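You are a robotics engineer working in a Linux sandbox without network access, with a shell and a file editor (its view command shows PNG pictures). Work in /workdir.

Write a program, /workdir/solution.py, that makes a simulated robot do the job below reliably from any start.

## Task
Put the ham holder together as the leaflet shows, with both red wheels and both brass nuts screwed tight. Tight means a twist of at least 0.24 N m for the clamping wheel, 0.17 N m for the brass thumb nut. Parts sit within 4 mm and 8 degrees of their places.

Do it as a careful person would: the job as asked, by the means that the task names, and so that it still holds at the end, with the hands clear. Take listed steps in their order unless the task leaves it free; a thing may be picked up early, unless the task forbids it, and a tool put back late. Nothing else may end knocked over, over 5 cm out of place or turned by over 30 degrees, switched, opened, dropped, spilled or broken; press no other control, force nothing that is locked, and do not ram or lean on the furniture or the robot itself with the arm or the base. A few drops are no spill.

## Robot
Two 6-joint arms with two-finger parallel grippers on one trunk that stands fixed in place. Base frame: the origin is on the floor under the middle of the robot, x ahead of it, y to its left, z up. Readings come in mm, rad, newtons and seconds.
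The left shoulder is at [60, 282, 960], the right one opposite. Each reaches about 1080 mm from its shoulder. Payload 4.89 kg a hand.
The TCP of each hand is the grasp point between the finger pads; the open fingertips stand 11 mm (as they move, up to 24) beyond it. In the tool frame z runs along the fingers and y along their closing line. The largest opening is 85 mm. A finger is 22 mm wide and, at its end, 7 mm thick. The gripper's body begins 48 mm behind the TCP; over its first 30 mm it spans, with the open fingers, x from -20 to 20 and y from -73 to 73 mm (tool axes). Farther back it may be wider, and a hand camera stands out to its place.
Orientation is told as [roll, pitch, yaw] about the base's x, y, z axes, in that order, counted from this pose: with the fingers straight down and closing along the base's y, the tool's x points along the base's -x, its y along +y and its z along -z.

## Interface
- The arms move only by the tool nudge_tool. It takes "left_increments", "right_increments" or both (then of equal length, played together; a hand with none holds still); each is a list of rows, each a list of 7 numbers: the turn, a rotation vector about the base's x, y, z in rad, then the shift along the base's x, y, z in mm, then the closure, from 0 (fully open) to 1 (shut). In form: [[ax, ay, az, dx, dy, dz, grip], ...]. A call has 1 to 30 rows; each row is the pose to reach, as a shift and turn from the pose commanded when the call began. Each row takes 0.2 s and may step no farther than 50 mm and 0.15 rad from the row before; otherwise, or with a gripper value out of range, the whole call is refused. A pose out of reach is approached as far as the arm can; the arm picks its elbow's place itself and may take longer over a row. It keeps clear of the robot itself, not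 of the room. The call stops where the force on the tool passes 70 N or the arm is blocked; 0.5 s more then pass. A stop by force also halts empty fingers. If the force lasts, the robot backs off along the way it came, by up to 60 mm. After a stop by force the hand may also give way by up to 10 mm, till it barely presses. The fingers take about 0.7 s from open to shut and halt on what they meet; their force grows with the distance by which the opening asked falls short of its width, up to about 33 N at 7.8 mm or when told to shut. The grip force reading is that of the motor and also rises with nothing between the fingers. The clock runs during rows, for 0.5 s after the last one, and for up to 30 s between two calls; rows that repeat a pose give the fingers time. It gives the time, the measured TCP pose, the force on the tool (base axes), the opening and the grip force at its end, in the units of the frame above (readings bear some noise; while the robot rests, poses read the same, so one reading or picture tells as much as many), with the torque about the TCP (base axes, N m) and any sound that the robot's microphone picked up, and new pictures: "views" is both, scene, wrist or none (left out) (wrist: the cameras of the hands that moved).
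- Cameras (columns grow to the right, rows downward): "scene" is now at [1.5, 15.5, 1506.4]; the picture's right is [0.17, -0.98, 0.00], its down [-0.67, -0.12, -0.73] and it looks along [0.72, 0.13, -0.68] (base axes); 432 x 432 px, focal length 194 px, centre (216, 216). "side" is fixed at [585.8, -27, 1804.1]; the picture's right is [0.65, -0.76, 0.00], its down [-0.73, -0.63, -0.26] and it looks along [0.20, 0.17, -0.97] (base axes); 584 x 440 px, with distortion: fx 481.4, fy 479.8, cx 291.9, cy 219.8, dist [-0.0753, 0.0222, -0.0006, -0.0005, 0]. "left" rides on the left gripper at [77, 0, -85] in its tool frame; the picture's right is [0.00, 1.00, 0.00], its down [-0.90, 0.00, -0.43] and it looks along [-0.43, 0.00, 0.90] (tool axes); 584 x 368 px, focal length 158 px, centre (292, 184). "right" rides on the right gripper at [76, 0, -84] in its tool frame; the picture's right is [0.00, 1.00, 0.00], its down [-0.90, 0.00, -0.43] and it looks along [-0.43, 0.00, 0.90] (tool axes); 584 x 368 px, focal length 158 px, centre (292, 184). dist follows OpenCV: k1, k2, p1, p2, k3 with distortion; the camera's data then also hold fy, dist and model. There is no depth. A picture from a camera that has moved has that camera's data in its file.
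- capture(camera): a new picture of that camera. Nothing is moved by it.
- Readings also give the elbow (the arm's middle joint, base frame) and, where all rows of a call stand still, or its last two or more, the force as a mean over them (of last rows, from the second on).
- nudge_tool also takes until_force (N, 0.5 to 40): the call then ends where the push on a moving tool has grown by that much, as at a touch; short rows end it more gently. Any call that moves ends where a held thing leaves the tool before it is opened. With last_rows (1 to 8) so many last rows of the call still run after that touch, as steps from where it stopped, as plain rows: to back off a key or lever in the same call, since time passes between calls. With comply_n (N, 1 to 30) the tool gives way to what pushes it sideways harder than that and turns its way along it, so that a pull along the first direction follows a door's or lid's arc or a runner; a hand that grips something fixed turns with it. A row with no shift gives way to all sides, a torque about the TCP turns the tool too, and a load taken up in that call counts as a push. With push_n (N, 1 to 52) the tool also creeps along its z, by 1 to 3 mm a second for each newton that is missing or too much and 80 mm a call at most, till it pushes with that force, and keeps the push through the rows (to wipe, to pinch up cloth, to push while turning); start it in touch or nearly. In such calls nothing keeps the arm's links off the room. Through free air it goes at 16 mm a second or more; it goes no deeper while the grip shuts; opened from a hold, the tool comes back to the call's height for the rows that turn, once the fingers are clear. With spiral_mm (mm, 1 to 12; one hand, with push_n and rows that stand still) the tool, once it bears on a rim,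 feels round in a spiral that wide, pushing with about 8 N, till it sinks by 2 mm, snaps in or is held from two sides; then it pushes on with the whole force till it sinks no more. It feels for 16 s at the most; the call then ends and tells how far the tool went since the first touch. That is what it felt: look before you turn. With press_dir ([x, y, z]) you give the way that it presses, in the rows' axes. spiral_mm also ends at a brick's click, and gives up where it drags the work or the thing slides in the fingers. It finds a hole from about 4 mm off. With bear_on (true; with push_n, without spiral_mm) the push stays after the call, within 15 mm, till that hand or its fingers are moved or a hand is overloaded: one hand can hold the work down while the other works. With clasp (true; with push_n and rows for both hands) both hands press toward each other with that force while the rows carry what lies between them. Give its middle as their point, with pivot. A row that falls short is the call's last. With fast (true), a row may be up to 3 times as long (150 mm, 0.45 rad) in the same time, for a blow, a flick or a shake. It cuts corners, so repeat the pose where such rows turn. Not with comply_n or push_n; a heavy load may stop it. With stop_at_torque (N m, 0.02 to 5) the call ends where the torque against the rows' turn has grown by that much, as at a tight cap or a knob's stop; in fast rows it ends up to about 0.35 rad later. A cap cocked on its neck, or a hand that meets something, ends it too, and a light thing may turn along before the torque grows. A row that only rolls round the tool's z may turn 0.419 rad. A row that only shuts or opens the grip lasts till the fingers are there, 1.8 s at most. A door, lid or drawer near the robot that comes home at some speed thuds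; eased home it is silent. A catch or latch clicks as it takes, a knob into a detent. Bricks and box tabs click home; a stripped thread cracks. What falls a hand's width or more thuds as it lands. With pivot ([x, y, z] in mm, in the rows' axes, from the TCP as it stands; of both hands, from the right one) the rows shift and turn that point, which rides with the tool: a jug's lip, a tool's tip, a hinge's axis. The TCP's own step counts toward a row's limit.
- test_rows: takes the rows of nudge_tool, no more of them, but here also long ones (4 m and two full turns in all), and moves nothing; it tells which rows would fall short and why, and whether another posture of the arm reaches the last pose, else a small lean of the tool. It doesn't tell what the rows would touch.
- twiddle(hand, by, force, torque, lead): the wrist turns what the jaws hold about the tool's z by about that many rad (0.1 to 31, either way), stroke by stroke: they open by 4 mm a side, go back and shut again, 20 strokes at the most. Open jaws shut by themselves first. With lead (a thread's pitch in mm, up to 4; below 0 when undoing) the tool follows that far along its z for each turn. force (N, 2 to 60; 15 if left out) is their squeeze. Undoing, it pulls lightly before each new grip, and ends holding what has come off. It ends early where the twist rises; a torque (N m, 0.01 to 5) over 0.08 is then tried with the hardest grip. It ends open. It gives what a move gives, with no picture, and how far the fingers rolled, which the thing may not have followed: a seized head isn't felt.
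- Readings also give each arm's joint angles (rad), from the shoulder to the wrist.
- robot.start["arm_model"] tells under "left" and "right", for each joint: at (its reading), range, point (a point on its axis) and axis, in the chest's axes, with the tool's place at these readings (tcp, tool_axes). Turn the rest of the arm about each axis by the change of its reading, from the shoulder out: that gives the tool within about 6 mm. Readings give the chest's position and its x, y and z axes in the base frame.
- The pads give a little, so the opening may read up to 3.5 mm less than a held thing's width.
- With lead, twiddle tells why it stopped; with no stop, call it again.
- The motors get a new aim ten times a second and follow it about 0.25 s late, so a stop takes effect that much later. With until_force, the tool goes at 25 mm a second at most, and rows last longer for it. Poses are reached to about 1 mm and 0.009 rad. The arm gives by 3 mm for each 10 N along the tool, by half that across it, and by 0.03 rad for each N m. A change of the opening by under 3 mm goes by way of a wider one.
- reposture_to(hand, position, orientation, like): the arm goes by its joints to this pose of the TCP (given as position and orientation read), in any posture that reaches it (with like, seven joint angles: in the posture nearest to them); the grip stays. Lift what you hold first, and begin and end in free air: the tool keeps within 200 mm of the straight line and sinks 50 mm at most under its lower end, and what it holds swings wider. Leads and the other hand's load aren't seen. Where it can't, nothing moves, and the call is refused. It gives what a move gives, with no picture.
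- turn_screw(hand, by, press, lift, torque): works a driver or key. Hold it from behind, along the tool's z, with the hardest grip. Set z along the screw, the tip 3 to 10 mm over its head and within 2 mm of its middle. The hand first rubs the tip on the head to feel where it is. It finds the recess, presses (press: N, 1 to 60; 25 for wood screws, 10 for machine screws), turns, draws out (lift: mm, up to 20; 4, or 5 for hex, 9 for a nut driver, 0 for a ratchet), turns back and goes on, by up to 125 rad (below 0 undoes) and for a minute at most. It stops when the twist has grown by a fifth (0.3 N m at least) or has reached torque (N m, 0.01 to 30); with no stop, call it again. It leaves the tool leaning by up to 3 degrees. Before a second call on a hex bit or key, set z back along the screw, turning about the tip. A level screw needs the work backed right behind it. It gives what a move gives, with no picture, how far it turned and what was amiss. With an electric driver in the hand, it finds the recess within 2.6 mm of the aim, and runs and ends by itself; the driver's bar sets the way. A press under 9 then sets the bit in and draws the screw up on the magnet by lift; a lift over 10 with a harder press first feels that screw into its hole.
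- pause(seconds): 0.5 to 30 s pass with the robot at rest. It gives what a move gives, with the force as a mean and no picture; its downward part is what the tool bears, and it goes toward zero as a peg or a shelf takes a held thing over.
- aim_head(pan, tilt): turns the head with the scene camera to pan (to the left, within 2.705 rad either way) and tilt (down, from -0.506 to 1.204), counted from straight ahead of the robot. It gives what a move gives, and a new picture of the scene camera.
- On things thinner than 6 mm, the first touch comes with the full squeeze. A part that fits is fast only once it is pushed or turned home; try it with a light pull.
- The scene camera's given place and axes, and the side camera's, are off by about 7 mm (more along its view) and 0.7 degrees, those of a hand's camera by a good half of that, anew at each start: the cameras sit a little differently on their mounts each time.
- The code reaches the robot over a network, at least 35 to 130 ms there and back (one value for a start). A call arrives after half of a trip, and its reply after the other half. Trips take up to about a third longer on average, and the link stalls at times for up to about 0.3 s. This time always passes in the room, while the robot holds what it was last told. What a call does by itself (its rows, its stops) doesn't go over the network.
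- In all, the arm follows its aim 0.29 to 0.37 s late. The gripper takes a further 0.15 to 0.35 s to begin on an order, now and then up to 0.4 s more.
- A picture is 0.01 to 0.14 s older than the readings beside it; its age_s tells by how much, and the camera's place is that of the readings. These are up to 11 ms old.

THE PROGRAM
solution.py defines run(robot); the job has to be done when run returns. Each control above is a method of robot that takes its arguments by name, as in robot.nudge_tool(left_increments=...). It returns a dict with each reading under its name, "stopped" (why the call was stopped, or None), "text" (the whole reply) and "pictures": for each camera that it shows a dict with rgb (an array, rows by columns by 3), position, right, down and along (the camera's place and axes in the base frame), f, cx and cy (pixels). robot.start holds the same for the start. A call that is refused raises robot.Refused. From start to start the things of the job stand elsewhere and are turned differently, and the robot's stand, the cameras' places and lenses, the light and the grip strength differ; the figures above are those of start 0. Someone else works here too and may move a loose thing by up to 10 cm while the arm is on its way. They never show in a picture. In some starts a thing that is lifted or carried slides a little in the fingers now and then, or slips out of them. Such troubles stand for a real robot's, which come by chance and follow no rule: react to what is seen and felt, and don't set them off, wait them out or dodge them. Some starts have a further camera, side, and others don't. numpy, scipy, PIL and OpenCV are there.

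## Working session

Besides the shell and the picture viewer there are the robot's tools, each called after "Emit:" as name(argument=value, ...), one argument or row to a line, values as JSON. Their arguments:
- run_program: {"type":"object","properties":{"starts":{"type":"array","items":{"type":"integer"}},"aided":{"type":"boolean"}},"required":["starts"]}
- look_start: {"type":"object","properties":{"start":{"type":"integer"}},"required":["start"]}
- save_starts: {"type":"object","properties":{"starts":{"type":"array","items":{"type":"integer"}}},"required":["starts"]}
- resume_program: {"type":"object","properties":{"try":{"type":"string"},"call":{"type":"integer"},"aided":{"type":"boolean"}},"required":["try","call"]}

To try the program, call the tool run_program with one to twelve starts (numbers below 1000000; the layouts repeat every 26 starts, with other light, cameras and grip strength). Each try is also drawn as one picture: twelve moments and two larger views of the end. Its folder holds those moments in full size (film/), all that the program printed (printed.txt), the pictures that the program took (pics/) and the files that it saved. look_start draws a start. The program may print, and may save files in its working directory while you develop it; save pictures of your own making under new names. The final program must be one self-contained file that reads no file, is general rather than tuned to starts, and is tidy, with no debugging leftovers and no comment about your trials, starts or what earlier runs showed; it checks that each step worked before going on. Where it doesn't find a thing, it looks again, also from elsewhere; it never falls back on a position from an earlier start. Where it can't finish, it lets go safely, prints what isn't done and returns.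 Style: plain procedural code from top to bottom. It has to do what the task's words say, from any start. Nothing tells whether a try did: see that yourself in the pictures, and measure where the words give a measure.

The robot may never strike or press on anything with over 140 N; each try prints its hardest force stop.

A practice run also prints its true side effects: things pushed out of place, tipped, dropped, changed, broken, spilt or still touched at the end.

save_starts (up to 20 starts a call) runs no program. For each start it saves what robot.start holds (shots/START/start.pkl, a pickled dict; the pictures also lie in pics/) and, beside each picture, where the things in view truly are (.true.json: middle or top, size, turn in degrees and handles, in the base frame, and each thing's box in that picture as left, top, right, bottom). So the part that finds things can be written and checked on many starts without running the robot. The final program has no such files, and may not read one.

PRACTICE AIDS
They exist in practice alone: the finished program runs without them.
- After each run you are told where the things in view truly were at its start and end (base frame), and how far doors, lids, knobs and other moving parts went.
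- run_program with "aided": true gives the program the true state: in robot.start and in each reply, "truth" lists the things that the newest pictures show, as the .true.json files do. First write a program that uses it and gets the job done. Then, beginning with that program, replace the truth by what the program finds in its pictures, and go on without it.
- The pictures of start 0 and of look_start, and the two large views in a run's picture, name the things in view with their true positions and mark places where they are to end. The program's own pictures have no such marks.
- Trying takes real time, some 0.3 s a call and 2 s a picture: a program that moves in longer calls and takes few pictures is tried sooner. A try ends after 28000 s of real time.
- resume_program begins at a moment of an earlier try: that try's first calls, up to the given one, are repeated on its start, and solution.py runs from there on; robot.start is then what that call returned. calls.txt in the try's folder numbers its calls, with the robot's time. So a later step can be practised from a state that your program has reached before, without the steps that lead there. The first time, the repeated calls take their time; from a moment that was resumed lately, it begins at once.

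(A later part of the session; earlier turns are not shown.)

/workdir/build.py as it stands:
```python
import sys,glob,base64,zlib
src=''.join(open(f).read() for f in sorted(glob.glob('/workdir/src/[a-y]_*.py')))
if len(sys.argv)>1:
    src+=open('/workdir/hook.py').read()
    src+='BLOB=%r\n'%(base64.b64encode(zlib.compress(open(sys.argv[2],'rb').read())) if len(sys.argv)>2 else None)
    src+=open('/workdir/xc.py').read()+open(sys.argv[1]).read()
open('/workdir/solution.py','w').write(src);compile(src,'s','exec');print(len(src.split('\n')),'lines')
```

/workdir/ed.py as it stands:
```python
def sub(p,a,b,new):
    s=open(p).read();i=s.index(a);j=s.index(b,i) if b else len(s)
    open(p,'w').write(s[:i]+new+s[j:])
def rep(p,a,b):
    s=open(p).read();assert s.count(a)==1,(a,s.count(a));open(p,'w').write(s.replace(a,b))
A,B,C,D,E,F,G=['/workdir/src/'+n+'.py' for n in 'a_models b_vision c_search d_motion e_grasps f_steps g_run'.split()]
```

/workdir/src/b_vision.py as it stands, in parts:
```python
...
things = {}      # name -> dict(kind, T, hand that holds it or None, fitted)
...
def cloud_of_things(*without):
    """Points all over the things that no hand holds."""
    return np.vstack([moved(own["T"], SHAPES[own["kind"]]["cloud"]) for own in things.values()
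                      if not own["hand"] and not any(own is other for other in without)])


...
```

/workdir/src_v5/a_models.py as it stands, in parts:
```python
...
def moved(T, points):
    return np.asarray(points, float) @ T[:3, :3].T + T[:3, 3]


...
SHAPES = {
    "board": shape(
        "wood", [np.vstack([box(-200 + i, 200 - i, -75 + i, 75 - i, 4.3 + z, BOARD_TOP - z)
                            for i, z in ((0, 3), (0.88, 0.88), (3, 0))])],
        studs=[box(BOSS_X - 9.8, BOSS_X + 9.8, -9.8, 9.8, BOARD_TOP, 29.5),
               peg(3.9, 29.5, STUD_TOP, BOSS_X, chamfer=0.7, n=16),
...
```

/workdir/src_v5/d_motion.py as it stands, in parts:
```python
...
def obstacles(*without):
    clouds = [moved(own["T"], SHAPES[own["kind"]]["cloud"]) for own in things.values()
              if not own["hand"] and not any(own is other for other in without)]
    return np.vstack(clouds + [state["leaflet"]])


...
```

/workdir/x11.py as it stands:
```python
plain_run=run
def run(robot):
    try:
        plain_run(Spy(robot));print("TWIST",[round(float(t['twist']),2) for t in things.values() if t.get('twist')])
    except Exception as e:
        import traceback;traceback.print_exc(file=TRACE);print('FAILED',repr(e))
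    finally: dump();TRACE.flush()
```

Emit:
run_program(
  starts=[38,39,40,41,42,43,44,45,46,47,48,49],
)

```text
start 38: the program ran to its end; ended at 0 s after 0 calls; force stops 0; side effects: none; picture: runs/042_start38/film.png
truly, at the start (base frame, mm): ham holder board middle [901.0, 196.0, 824.0], turned -92.0 degrees; fat dish middle [901.0, 535.0, 748.0], turned -79.0 degrees; ham cradle middle [714.0, 508.0, 763.0], turned -68.0 degrees; wooden post middle [1038.0, -64.0, 795.0], turned -61.0 degrees; dowel middle [665.0, 257.0, 760.0], turned -107.0 degrees; cross arm middle [750.0, -183.0, 772.0], turned -100.0 degrees; hoof saddle middle [725.0, -67.0, 753.0], turned -79.0 degrees; clamp bar middle [779.0, 97.0, 750.0], turned -3.0 degrees; clamping wheel middle [730.0, 297.0, 750.0], turned -117.0 degrees; brass thumb nut middle [710.0, 171.0, 748.0], turned -117.0 degrees; clamping wheel middle [781.0, 375.0, 750.0], turned -85.0 degrees; brass thumb nut middle [773.0, 245.0, 748.0], turned -98.0 degrees; dowel holder middle [665.0, 257.0, 750.0], turned -107.0 degrees
truly, at the end (base frame, mm): ham holder board middle [901.0, 196.0, 824.0], turned -92.0 degrees; fat dish middle [901.0, 535.0, 748.0], turned -79.0 degrees; ham cradle middle [714.0, 508.0, 763.0], turned -68.0 degrees; wooden post middle [1038.0, -64.0, 795.0], turned -61.0 degrees; dowel middle [665.0, 257.0, 760.0], turned -107.0 degrees; cross arm middle [750.0, -183.0, 772.0], turned -100.0 degrees; hoof saddle middle [725.0, -67.0, 753.0], turned -79.0 degrees; clamp bar middle [779.0, 97.0, 750.0], turned -3.0 degrees; clamping wheel middle [730.0, 297.0, 750.0], turned -117.0 degrees; brass thumb nut middle [710.0, 171.0, 748.0], turned -117.0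 degrees; clamping wheel middle [781.0, 375.0, 750.0], turned -85.0 degrees; brass thumb nut middle [773.0, 245.0, 748.0], turned -98.0 degrees; dowel holder middle [665.0, 257.0, 750.0], turned -107.0 degrees
Giving up: need at least one array to concatenate.
FAILED ValueError('need at least one array to concatenate')

start 39: the program ran to its end; ended at 0 s after 0 calls; force stops 0; side effects: none; picture: runs/042_start39/film.png
truly, at the start (base frame, mm): ham holder board middle [890.0, 247.0, 824.0], turned -95.0 degrees; fat dish middle [940.0, 584.0, 748.0], turned -104.0 degrees; ham cradle middle [704.0, 515.0, 763.0], turned -89.0 degrees; wooden post middle [997.0, -145.0, 795.0], turned -69.0 degrees; dowel middle [688.0, 313.0, 760.0], turned -57.0 degrees; cross arm middle [805.0, -156.0, 772.0], turned -60.0 degrees; hoof saddle middle [758.0, -10.0, 753.0], turned -88.0 degrees; clamp bar middle [744.0, 98.0, 750.0], turned -12.0 degrees; clamping wheel middle [754.0, 448.0, 750.0], turned -95.0 degrees; brass thumb nut middle [664.0, 152.0, 748.0], turned -96.0 degrees; clamping wheel middle [729.0, 389.0, 750.0], turned -92.0 degrees; brass thumb nut middle [751.0, 254.0, 748.0], turned -70.0 degrees; dowel holder middle [688.0, 313.0, 750.0], turned -57.0 degrees
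truly, at the end (base frame, mm): ham holder board middle [890.0, 247.0, 824.0], turned -95.0 degrees; fat dish middle [940.0, 584.0, 748.0], turned -104.0 degrees; ham cradle middle [704.0, 515.0, 763.0], turned -89.0 degrees; wooden post middle [997.0, -145.0, 795.0], turned -69.0 degrees; dowel middle [688.0, 313.0, 760.0], turned -57.0 degrees; cross arm middle [805.0, -156.0, 772.0], turned -60.0 degrees; hoof saddle middle [758.0, -10.0, 753.0], turned -88.0 degrees; clamp bar middle [744.0, 98.0, 750.0], turned -12.0 degrees; clamping wheel middle [754.0, 448.0, 750.0], turned -95.0 degrees; brass thumb nut middle [664.0, 152.0, 748.0], turned -96.0 degrees; clamping wheel middle [729.0, 389.0, 750.0], turned -92.0 degrees; brass thumb nut middle [751.0, 254.0, 748.0], turned -70.0 degrees; dowel holder middle [688.0, 313.0, 750.0], turned -57.0 degrees
Giving up: need at least one array to concatenate.
FAILED ValueError('need at least one array to concatenate')

start 40: the program ran to its end; ended at 0 s after 0 calls; force stops 0; side effects: none; picture: runs/042_start40/film.png
truly, at the start (base frame, mm): ham holder board middle [934.0, 231.0, 824.0], turned -83.0 degrees; fat dish middle [950.0, 574.0, 748.0], turned -102.0 degrees; ham cradle middle [745.0, 518.0, 763.0], turned -60.0 degrees; wooden post middle [933.0, -62.0, 795.0], turned -102.0 degrees; dowel middle [664.0, 323.0, 760.0], turned -110.0 degrees; cross arm middle [794.0, -144.0, 772.0], turned -103.0 degrees; hoof saddle middle [768.0, -41.0, 753.0], turned -91.0 degrees; clamp bar middle [713.0, 103.0, 750.0], turned 21.0 degrees; clamping wheel middle [786.0, 309.0, 750.0], turned -69.0 degrees; brass thumb nut middle [652.0, 248.0, 748.0], turned -65.0 degrees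; clamping wheel middle [758.0, 383.0, 750.0], turned -104.0 degrees; brass thumb nut middle [796.0, 191.0, 748.0], turned -108.0 degrees; dowel holder middle [664.0, 323.0, 750.0], turned -110.0 degrees
truly, at the end (base frame, mm): ham holder board middle [934.0, 231.0, 824.0], turned -83.0 degrees; fat dish middle [950.0, 574.0, 748.0], turned -102.0 degrees; ham cradle middle [745.0, 518.0, 763.0], turned -60.0 degrees; wooden post middle [933.0, -62.0, 795.0], turned -102.0 degrees; dowel middle [664.0, 323.0, 760.0], turned -110.0 degrees; cross arm middle [794.0, -144.0, 772.0], turned -103.0 degrees; hoof saddle middle [768.0, -41.0, 753.0], turned -91.0 degrees; clamp bar middle [713.0, 103.0, 750.0], turned 21.0 degrees; clamping wheel middle [786.0, 309.0, 750.0], turned -69.0 degrees; brass thumb nut middle [652.0, 248.0, 748.0], turned -65.0 degrees; clamping wheel middle [758.0, 383.0, 750.0], turned -104.0 degrees; brass thumb nut middle [796.0, 191.0, 748.0], turned -108.0 degrees; dowel holder middle [664.0, 323.0, 750.0], turned -110.0 degrees
Giving up: need at least one array to concatenate.
FAILED ValueError('need at least one array to concatenate')

start 41: the program ran to its end; ended at 0 s after 0 calls; force stops 0; side effects: none; picture: runs/042_start41/film.png
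truly, at the start (base frame, mm): ham holder board middle [891.0, 195.0, 824.0], turned -92.0 degrees; fat dish middle [943.0, 550.0, 748.0], turned -120.0 degrees; ham cradle middle [729.0, 502.0, 763.0], turned -84.0 degrees; wooden post middle [926.0, -71.0, 795.0], turned -96.0 degrees; dowel middle [690.0, 275.0, 760.0], turned -70.0 degrees; cross arm middle [766.0, -164.0, 772.0], turned -125.0 degrees; hoof saddle middle [708.0, -23.0, 753.0], turned -100.0 degrees; clamp bar middle [671.0, 117.0, 750.0], turned 11.0 degrees; clamping wheel middle [654.0, 405.0, 750.0], turned -69.0 degrees; brass thumb nut middle [753.0, 146.0, 748.0], turned -97.0 degrees; clamping wheel middle [739.0, 395.0, 750.0], turned -112.0 degrees; brass thumb nut middle [760.0, 257.0, 748.0], turned -53.0 degrees; dowel holder middle [690.0, 275.0, 750.0], turned -70.0 degrees
truly, at the end (base frame, mm): ham holder board middle [891.0, 195.0, 824.0], turned -92.0 degrees; fat dish middle [943.0, 550.0, 748.0], turned -120.0 degrees; ham cradle middle [729.0, 502.0, 763.0], turned -84.0 degrees; wooden post middle [926.0, -71.0, 795.0], turned -96.0 degrees; dowel middle [690.0, 275.0, 760.0], turned -70.0 degrees; cross arm middle [766.0, -164.0, 772.0], turned -125.0 degrees; hoof saddle middle [708.0, -23.0, 753.0], turned -100.0 degrees; clamp bar middle [671.0, 117.0, 750.0], turned 11.0 degrees; clamping wheel middle [654.0, 405.0, 750.0], turned -69.0 degrees; brass thumb nut middle [753.0, 146.0, 748.0], turned -97.0 degrees; clamping wheel middle [739.0, 395.0, 750.0], turned -112.0 degrees; brass thumb nut middle [760.0, 257.0, 748.0], turned -53.0 degrees; dowel holder middle [690.0, 275.0, 750.0], turned -70.0 degrees
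Giving up: need at least one array to concatenate.
FAILED ValueError('need at least one array to concatenate')

start 42: the program ran to its end; ended at 2 s after 1 calls; force stops 0; side effects: none; picture: runs/042_start42/film.png
truly, at the start (base frame, mm): ham holder board middle [907.0, 204.0, 824.0], turned -89.0 degrees; fat dish middle [1008.0, 546.0, 748.0], turned -119.0 degrees; ham cradle middle [736.0, 516.0, 763.0], turned -97.0 degrees; wooden post middle [917.0, -125.0, 795.0], turned -84.0 degrees; dowel middle [699.0, 325.0, 760.0], turned -85.0 degrees; cross arm middle [748.0, -167.0, 772.0], turned -74.0 degrees; hoof saddle middle [712.0, -32.0, 753.0], turned -90.0 degrees; clamp bar middle [713.0, 74.0, 750.0], turned 0.0 degrees; clamping wheel middle [700.0, 442.0, 750.0], turned -85.0 degrees; brass thumb nut middle [682.0, 196.0, 748.0], turned -95.0 degrees; clamping wheel middle [765.0, 439.0, 750.0], turned -87.0 degrees; brass thumb nut middle [767.0, 324.0, 748.0], turned -61.0 degrees; dowel holder middle [699.0, 325.0, 750.0], turned -85.0 degrees
truly, at the end (base frame, mm): ham holder board middle [907.0, 204.0, 824.0], turned -89.0 degrees; fat dish middle [1008.0, 546.0, 748.0], turned -119.0 degrees; ham cradle middle [736.0, 516.0, 763.0], turned -97.0 degrees; wooden post middle [917.0, -125.0, 795.0], turned -84.0 degrees; dowel middle [699.0, 325.0, 760.0], turned -85.0 degrees; cross arm middle [748.0, -167.0, 772.0], turned -74.0 degrees; hoof saddle middle [712.0, -32.0, 753.0], turned -90.0 degrees; clamp bar middle [713.0, 74.0, 750.0], turned 0.0 degrees; clamping wheel middle [700.0, 442.0, 750.0], turned -85.0 degrees; brass thumb nut middle [682.0, 196.0, 748.0], turned -95.0 degrees; clamping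 wheel middle [765.0, 439.0, 750.0], turned -87.0 degrees; brass thumb nut middle [767.0, 324.0, 748.0], turned -61.0 degrees; dowel holder middle [699.0, 325.0, 750.0], turned -85.0 degrees
Giving up: need at least one array to concatenate.
FAILED ValueError('need at least one array to concatenate')

start 43: the program ran to its end; ended at 2 s after 1 calls; force stops 0; side effects: none; picture: runs/042_start43/film.png
truly, at the start (base frame, mm): ham holder board middle [930.0, 221.0, 824.0], turned -83.0 degrees; fat dish middle [944.0, 530.0, 748.0], turned -110.0 degrees; ham cradle middle [730.0, 506.0, 763.0], turned -77.0 degrees; wooden post middle [973.0, -118.0, 795.0], turned -121.0 degrees; dowel middle [713.0, 306.0, 760.0], turned -90.0 degrees; cross arm middle [749.0, -159.0, 772.0], turned -97.0 degrees; hoof saddle middle [707.0, -45.0, 753.0], turned -85.0 degrees; clamp bar middle [702.0, 117.0, 750.0], turned 7.0 degrees; clamping wheel middle [652.0, 389.0, 750.0], turned -87.0 degrees; brass thumb nut middle [672.0, 252.0, 748.0], turned -98.0 degrees; clamping wheel middle [710.0, 416.0, 750.0], turned -71.0 degrees; brass thumb nut middle [778.0, 309.0, 748.0], turned -53.0 degrees; dowel holder middle [713.0, 306.0, 750.0], turned -90.0 degrees
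truly, at the end (base frame, mm): ham holder board middle [930.0, 221.0, 824.0], turned -83.0 degrees; fat dish middle [944.0, 530.0, 748.0], turned -110.0 degrees; ham cradle middle [730.0, 506.0, 763.0], turned -77.0 degrees; wooden post middle [973.0, -118.0, 795.0], turned -121.0 degrees; dowel middle [713.0, 306.0, 760.0], turned -90.0 degrees; cross arm middle [749.0, -159.0, 772.0], turned -97.0 degrees; hoof saddle middle [707.0, -45.0, 753.0], turned -85.0 degrees; clamp bar middle [702.0, 117.0, 750.0], turned 7.0 degrees; clamping wheel middle [652.0, 389.0, 750.0], turned -87.0 degrees; brass thumb nut middle [672.0, 252.0, 748.0], turned -98.0 degrees; clamping wheel middle [710.0, 416.0, 750.0], turned -71.0 degrees; brass thumb nut middle [778.0, 309.0, 748.0], turned -53.0 degrees; dowel holder middle [713.0, 306.0, 750.0], turned -90.0 degrees
Giving up: need at least one array to concatenate.
FAILED ValueError('need at least one array to concatenate')

start 44: the program ran to its end; ended at 2 s after 1 calls; force stops 0; side effects: none; picture: runs/042_start44/film.png
truly, at the start (base frame, mm): ham holder board middle [913.0, 241.0, 824.0], turned -78.0 degrees; fat dish middle [962.0, 578.0, 748.0], turned -121.0 degrees; ham cradle middle [740.0, 527.0, 763.0], turned -95.0 degrees; wooden post middle [934.0, -136.0, 795.0], turned -91.0 degrees; dowel middle [690.0, 314.0, 760.0], turned -62.0 degrees; cross arm middle [758.0, -183.0, 772.0], turned -81.0 degrees; hoof saddle middle [706.0, -18.0, 753.0], turned -86.0 degrees; clamp bar middle [672.0, 126.0, 750.0], turned -21.0 degrees; clamping wheel middle [683.0, 386.0, 750.0], turned -73.0 degrees; brass thumb nut middle [674.0, 250.0, 748.0], turned -92.0 degrees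; clamping wheel middle [755.0, 269.0, 750.0], turned -88.0 degrees; brass thumb nut middle [767.0, 168.0, 748.0], turned -64.0 degrees; dowel holder middle [690.0, 314.0, 750.0], turned -62.0 degrees
truly, at the end (base frame, mm): ham holder board middle [913.0, 241.0, 824.0], turned -78.0 degrees; fat dish middle [962.0, 578.0, 748.0], turned -121.0 degrees; ham cradle middle [740.0, 527.0, 763.0], turned -95.0 degrees; wooden post middle [934.0, -136.0, 795.0], turned -91.0 degrees; dowel middle [690.0, 314.0, 760.0], turned -62.0 degrees; cross arm middle [758.0, -183.0, 772.0], turned -81.0 degrees; hoof saddle middle [706.0, -18.0, 753.0], turned -86.0 degrees; clamp bar middle [672.0, 126.0, 750.0], turned -21.0 degrees; clamping wheel middle [683.0, 386.0, 750.0], turned -73.0 degrees; brass thumb nut middle [674.0, 250.0, 748.0], turned -92.0 degrees; clamping wheel middle [755.0, 269.0, 750.0], turned -88.0 degrees; brass thumb nut middle [767.0, 168.0, 748.0], turned -64.0 degrees; dowel holder middle [690.0, 314.0, 750.0], turned -62.0 degrees
Giving up: need at least one array to concatenate.
FAILED ValueError('need at least one array to concatenate')

start 45: the program ran to its end; ended at 0 s after 0 calls; force stops 0; side effects: none; picture: runs/042_start45/film.png
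truly, at the start (base frame, mm): ham holder board middle [892.0, 219.0, 824.0], turned -99.0 degrees; fat dish middle [943.0, 579.0, 748.0], turned -117.0 degrees; ham cradle middle [735.0, 517.0, 763.0], turned -92.0 degrees; wooden post middle [1006.0, -107.0, 795.0], turned -97.0 degrees; dowel middle [679.0, 308.0, 760.0], turned -77.0 degrees; cross arm middle [799.0, -189.0, 772.0], turned -98.0 degrees; hoof saddle middle [810.0, -53.0, 753.0], turned -81.0 degrees; clamp bar middle [708.0, 78.0, 750.0], turned -20.0 degrees; clamping wheel middle [692.0, 393.0, 750.0], turned -52.0 degrees; brass thumb nut middle [676.0, 249.0, 748.0], turned -97.0 degrees; clamping wheel middle [750.0, 390.0, 750.0], turned -90.0 degrees; brass thumb nut middle [734.0, 212.0, 748.0], turned -78.0 degrees; dowel holder middle [679.0, 308.0, 750.0], turned -77.0 degrees
truly, at the end (base frame, mm): ham holder board middle [892.0, 219.0, 824.0], turned -99.0 degrees; fat dish middle [943.0, 579.0, 748.0], turned -117.0 degrees; ham cradle middle [735.0, 517.0, 763.0], turned -92.0 degrees; wooden post middle [1006.0, -107.0, 795.0], turned -97.0 degrees; dowel middle [679.0, 308.0, 760.0], turned -77.0 degrees; cross arm middle [799.0, -189.0, 772.0], turned -98.0 degrees; hoof saddle middle [810.0, -53.0, 753.0], turned -81.0 degrees; clamp bar middle [708.0, 78.0, 750.0], turned -20.0 degrees; clamping wheel middle [692.0, 393.0, 750.0], turned -52.0 degrees; brass thumb nut middle [676.0, 249.0, 748.0], turned -97.0 degrees; clamping wheel middle [750.0, 390.0, 750.0], turned -90.0 degrees; brass thumb nut middle [734.0, 212.0, 748.0], turned -78.0 degrees; dowel holder middle [679.0, 308.0, 750.0], turned -77.0 degrees
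Giving up: need at least one array to concatenate.
FAILED ValueError('need at least one array to concatenate')

start 46: the program ran to its end; ended at 0 s after 0 calls; force stops 0; side effects: none; picture: runs/042_start46/film.png
truly, at the start (base frame, mm): ham holder board middle [912.0, 253.0, 824.0], turned -94.0 degrees; fat dish middle [922.0, 580.0, 748.0], turned -72.0 degrees; ham cradle middle [738.0, 508.0, 763.0], turned -87.0 degrees; wooden post middle [938.0, -147.0, 795.0], turned -125.0 degrees; dowel middle [688.0, 291.0, 760.0], turned -65.0 degrees; cross arm middle [726.0, -170.0, 772.0], turned -91.0 degrees; hoof saddle middle [742.0, -8.0, 753.0], turned -92.0 degrees; clamp bar middle [687.0, 126.0, 750.0], turned 1.0 degrees; clamping wheel middle [686.0, 377.0, 750.0], turned -112.0 degrees; brass thumb nut middle [751.0, 128.0, 748.0], turned -126.0 degrees; clamping wheel middle [759.0, 331.0, 750.0], turned -67.0 degrees; brass thumb nut middle [773.0, 212.0, 748.0], turned -82.0 degrees; dowel holder middle [688.0, 291.0, 750.0], turned -65.0 degrees
truly, at the end (base frame, mm): ham holder board middle [912.0, 253.0, 824.0], turned -94.0 degrees; fat dish middle [922.0, 580.0, 748.0], turned -72.0 degrees; ham cradle middle [738.0, 508.0, 763.0], turned -87.0 degrees; wooden post middle [938.0, -147.0, 795.0], turned -125.0 degrees; dowel middle [688.0, 291.0, 760.0], turned -65.0 degrees; cross arm middle [726.0, -170.0, 772.0], turned -91.0 degrees; hoof saddle middle [742.0, -8.0, 753.0], turned -92.0 degrees; clamp bar middle [687.0, 126.0, 750.0], turned 1.0 degrees; clamping wheel middle [686.0, 377.0, 750.0], turned -112.0 degrees; brass thumb nut middle [751.0, 128.0, 748.0], turned -126.0 degrees;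 clamping wheel middle [759.0, 331.0, 750.0], turned -67.0 degrees; brass thumb nut middle [773.0, 212.0, 748.0], turned -82.0 degrees; dowel holder middle [688.0, 291.0, 750.0], turned -65.0 degrees
Giving up: need at least one array to concatenate.
FAILED ValueError('need at least one array to concatenate')

start 47: the program ran to its end; ended at 0 s after 0 calls; force stops 0; side effects: none; picture: runs/042_start47/film.png
truly, at the start (base frame, mm): ham holder board middle [912.0, 240.0, 824.0], turned -95.0 degrees; fat dish middle [970.0, 536.0, 748.0], turned -97.0 degrees; ham cradle middle [751.0, 519.0, 763.0], turned -93.0 degrees; wooden post middle [871.0, -33.0, 795.0], turned -116.0 degrees; dowel middle [742.0, 291.0, 760.0], turned -55.0 degrees; cross arm middle [883.0, -180.0, 772.0], turned -67.0 degrees; hoof saddle middle [725.0, -11.0, 753.0], turned -87.0 degrees; clamp bar middle [733.0, 103.0, 750.0], turned -20.0 degrees; clamping wheel middle [689.0, 388.0, 750.0], turned -62.0 degrees; brass thumb nut middle [650.0, 213.0, 748.0], turned -82.0 degrees; clamping wheel middle [755.0, 365.0, 750.0], turned -104.0 degrees; brass thumb nut middle [788.0, 230.0, 748.0], turned -113.0 degrees; dowel holder middle [742.0, 291.0, 750.0], turned -55.0 degrees
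truly, at the end (base frame, mm): ham holder board middle [912.0, 240.0, 824.0], turned -95.0 degrees; fat dish middle [970.0, 536.0, 748.0], turned -97.0 degrees; ham cradle middle [751.0, 519.0, 763.0], turned -93.0 degrees; wooden post middle [871.0, -33.0, 795.0], turned -116.0 degrees; dowel middle [742.0, 291.0, 760.0], turned -55.0 degrees; cross arm middle [883.0, -180.0, 772.0], turned -67.0 degrees; hoof saddle middle [725.0, -11.0, 753.0], turned -87.0 degrees; clamp bar middle [733.0, 103.0, 750.0], turned -20.0 degrees; clamping wheel middle [689.0, 388.0, 750.0], turned -62.0 degrees; brass thumb nut middle [650.0, 213.0, 748.0], turned -82.0 degrees; clamping wheel middle [755.0, 365.0, 750.0], turned -104.0 degrees; brass thumb nut middle [788.0, 230.0, 748.0], turned -113.0 degrees; dowel holder middle [742.0, 291.0, 750.0], turned -55.0 degrees
Giving up: need at least one array to concatenate.
FAILED ValueError('need at least one array to concatenate')

start 48: the program ran to its end; ended at 5 s after 2 calls; force stops 0; side effects: none; picture: runs/042_start48/film.png
truly, at the start (base frame, mm): ham holder board middle [916.0, 227.0, 824.0], turned -84.0 degrees; fat dish middle [948.0, 549.0, 748.0], turned -76.0 degrees; ham cradle middle [712.0, 466.0, 763.0], turned -93.0 degrees; wooden post middle [1013.0, -134.0, 795.0], turned -122.0 degrees; dowel middle [687.0, 286.0, 760.0], turned -76.0 degrees; cross arm middle [802.0, -170.0, 772.0], turned -72.0 degrees; hoof saddle middle [807.0, -36.0, 753.0], turned -90.0 degrees; clamp bar middle [740.0, 89.0, 750.0], turned -10.0 degrees; clamping wheel middle [667.0, 354.0, 750.0], turned -67.0 degrees; brass thumb nut middle [672.0, 176.0, 748.0], turned -94.0 degrees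; clamping wheel middle [776.0, 375.0, 750.0], turned -115.0 degrees; brass thumb nut middle [783.0, 311.0, 748.0], turned -82.0 degrees; dowel holder middle [687.0, 286.0, 750.0], turned -76.0 degrees
truly, at the end (base frame, mm): ham holder board middle [916.0, 227.0, 824.0], turned -84.0 degrees; fat dish middle [948.0, 549.0, 748.0], turned -76.0 degrees; ham cradle middle [712.0, 466.0, 763.0], turned -93.0 degrees; wooden post middle [1013.0, -134.0, 795.0], turned -122.0 degrees; dowel middle [687.0, 286.0, 760.0], turned -76.0 degrees; cross arm middle [802.0, -170.0, 772.0], turned -72.0 degrees; hoof saddle middle [807.0, -36.0, 753.0], turned -90.0 degrees; clamp bar middle [740.0, 89.0, 750.0], turned -10.0 degrees; clamping wheel middle [667.0, 354.0, 750.0], turned -67.0 degrees; brass thumb nut middle [672.0, 176.0, 748.0], turned -94.0 degrees; clamping wheel middle [776.0, 375.0, 750.0], turned -115.0 degrees; brass thumb nut middle [783.0, 311.0, 748.0], turned -82.0 degrees; dowel holder middle [687.0, 286.0, 750.0], turned -76.0 degrees
Giving up: need at least one array to concatenate.
FAILED ValueError('need at least one array to concatenate')

start 49: the program ran to its end; ended at 0 s after 0 calls; force stops 0; side effects: none; picture: runs/042_start49/film.png
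truly, at the start (base frame, mm): ham holder board middle [892.0, 242.0, 824.0], turned -96.0 degrees; fat dish middle [908.0, 589.0, 748.0], turned -92.0 degrees; ham cradle middle [722.0, 497.0, 763.0], turned -85.0 degrees; wooden post middle [1042.0, -124.0, 795.0], turned -75.0 degrees; dowel middle [754.0, 265.0, 760.0], turned -91.0 degrees; cross arm middle [868.0, -210.0, 772.0], turned -89.0 degrees; hoof saddle middle [785.0, -51.0, 753.0], turned -98.0 degrees; clamp bar middle [710.0, 114.0, 750.0], turned 8.0 degrees; clamping wheel middle [656.0, 313.0, 750.0], turned -62.0 degrees; brass thumb nut middle [762.0, 137.0, 748.0], turned -82.0 degrees; clamping wheel middle [750.0, 394.0, 750.0], turned -75.0 degrees; brass thumb nut middle [694.0, 225.0, 748.0], turned -76.0 degrees; dowel holder middle [754.0, 265.0, 750.0], turned -91.0 degrees
truly, at the end (base frame, mm): ham holder board middle [892.0, 242.0, 824.0], turned -96.0 degrees; fat dish middle [908.0, 589.0, 748.0], turned -92.0 degrees; ham cradle middle [722.0, 497.0, 763.0], turned -85.0 degrees; wooden post middle [1042.0, -124.0, 795.0], turned -75.0 degrees; dowel middle [754.0, 265.0, 760.0], turned -91.0 degrees; cross arm middle [868.0, -210.0, 772.0], turned -89.0 degrees; hoof saddle middle [785.0, -51.0, 753.0], turned -98.0 degrees; clamp bar middle [710.0, 114.0, 750.0], turned 8.0 degrees; clamping wheel middle [656.0, 313.0, 750.0], turned -62.0 degrees; brass thumb nut middle [762.0, 137.0, 748.0], turned -82.0 degrees; clamping wheel middle [750.0, 394.0, 750.0], turned -75.0 degrees; brass thumb nut middle [694.0, 225.0, 748.0], turned -76.0 degrees; dowel holder middle [754.0, 265.0, 750.0], turned -91.0 degrees
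Giving up: need at least one array to concatenate.
FAILED ValueError('need at least one array to concatenate')
```

```bash
cd /workdir && cat > /tmp/e.py <<'EOF'
exec(open('/workdir/ed.py').read())
rep(B,'''    return np.vstack([moved(own["T"], SHAPES[own["kind"]]["cloud"]) for own in things.values()
                      if not own["hand"] and not any(own is other for other in without)])
''','''    clouds = [moved(own["T"], SHAPES[own["kind"]]["cloud"]) for own in things.values()
              if not own["hand"] and not any(own is other for other in without)]
    return np.vstack([np.zeros((0, 3)), *clouds])
''')
EOF
python3 /tmp/e.py; python3 clean.py; python3 build.py x11.py
```

```text
unused top-level: []
1910 lines
1993 lines
```

Emit:
run_program(
  starts=[38],
)

```text
start 38: the program ran to its end; ended at 1195 s after 717 calls; force stops 0; side effects: none; picture: runs/043_start38/film.png
truly, at the start (base frame, mm): ham holder board middle [901.0, 196.0, 824.0], turned -92.0 degrees; fat dish middle [901.0, 535.0, 748.0], turned -79.0 degrees; ham cradle middle [714.0, 508.0, 763.0], turned -68.0 degrees; wooden post middle [1038.0, -64.0, 795.0], turned -61.0 degrees; dowel middle [665.0, 257.0, 760.0], turned -107.0 degrees; cross arm middle [750.0, -183.0, 772.0], turned -100.0 degrees; hoof saddle middle [725.0, -67.0, 753.0], turned -79.0 degrees; clamp bar middle [779.0, 97.0, 750.0], turned -3.0 degrees; clamping wheel middle [730.0, 297.0, 750.0], turned -117.0 degrees; brass thumb nut middle [710.0, 171.0, 748.0], turned -117.0 degrees; clamping wheel middle [781.0, 375.0, 750.0], turned -85.0 degrees; brass thumb nut middle [773.0, 245.0, 748.0], turned -98.0 degrees; dowel holder middle [665.0, 257.0, 750.0], turned -107.0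 degrees
truly, at the end (base frame, mm): ham holder board middle [835.0, 616.0, 824.0], turned -74.0 degrees; fat dish middle [802.0, 726.0, 772.0], turned -62.0 degrees; ham cradle middle [802.0, 727.0, 790.0], turned -73.0 degrees; wooden post middle [874.0, 481.0, 819.0], turned -73.0 degrees; dowel middle [866.0, 505.0, 874.0], turned -103.0 degrees; cross arm middle [870.0, 491.0, 906.0], turned -74.0 degrees; hoof saddle middle [858.0, 529.0, 907.0], turned -74.0 degrees; clamp bar middle [858.0, 529.0, 930.0], turned -74.0 degrees; clamping wheel middle [803.0, 726.0, 781.0], turned -153.0 degrees; brass thumb nut middle [917.0, 546.0, 933.0], turned -139.0 degrees; clamping wheel middle [880.0, 457.0, 904.0], turned -118.0 degrees; brass thumb nut middle [801.0, 512.0, 933.0], turned -96.0 degrees; dowel holder middle [665.0, 257.0, 750.0], turned -107.0 degrees
nut 1: it has slipped out of the fingers
The ham holder is put together.
TWIST [0.5, 0.35, 0.23, 0.21]
```

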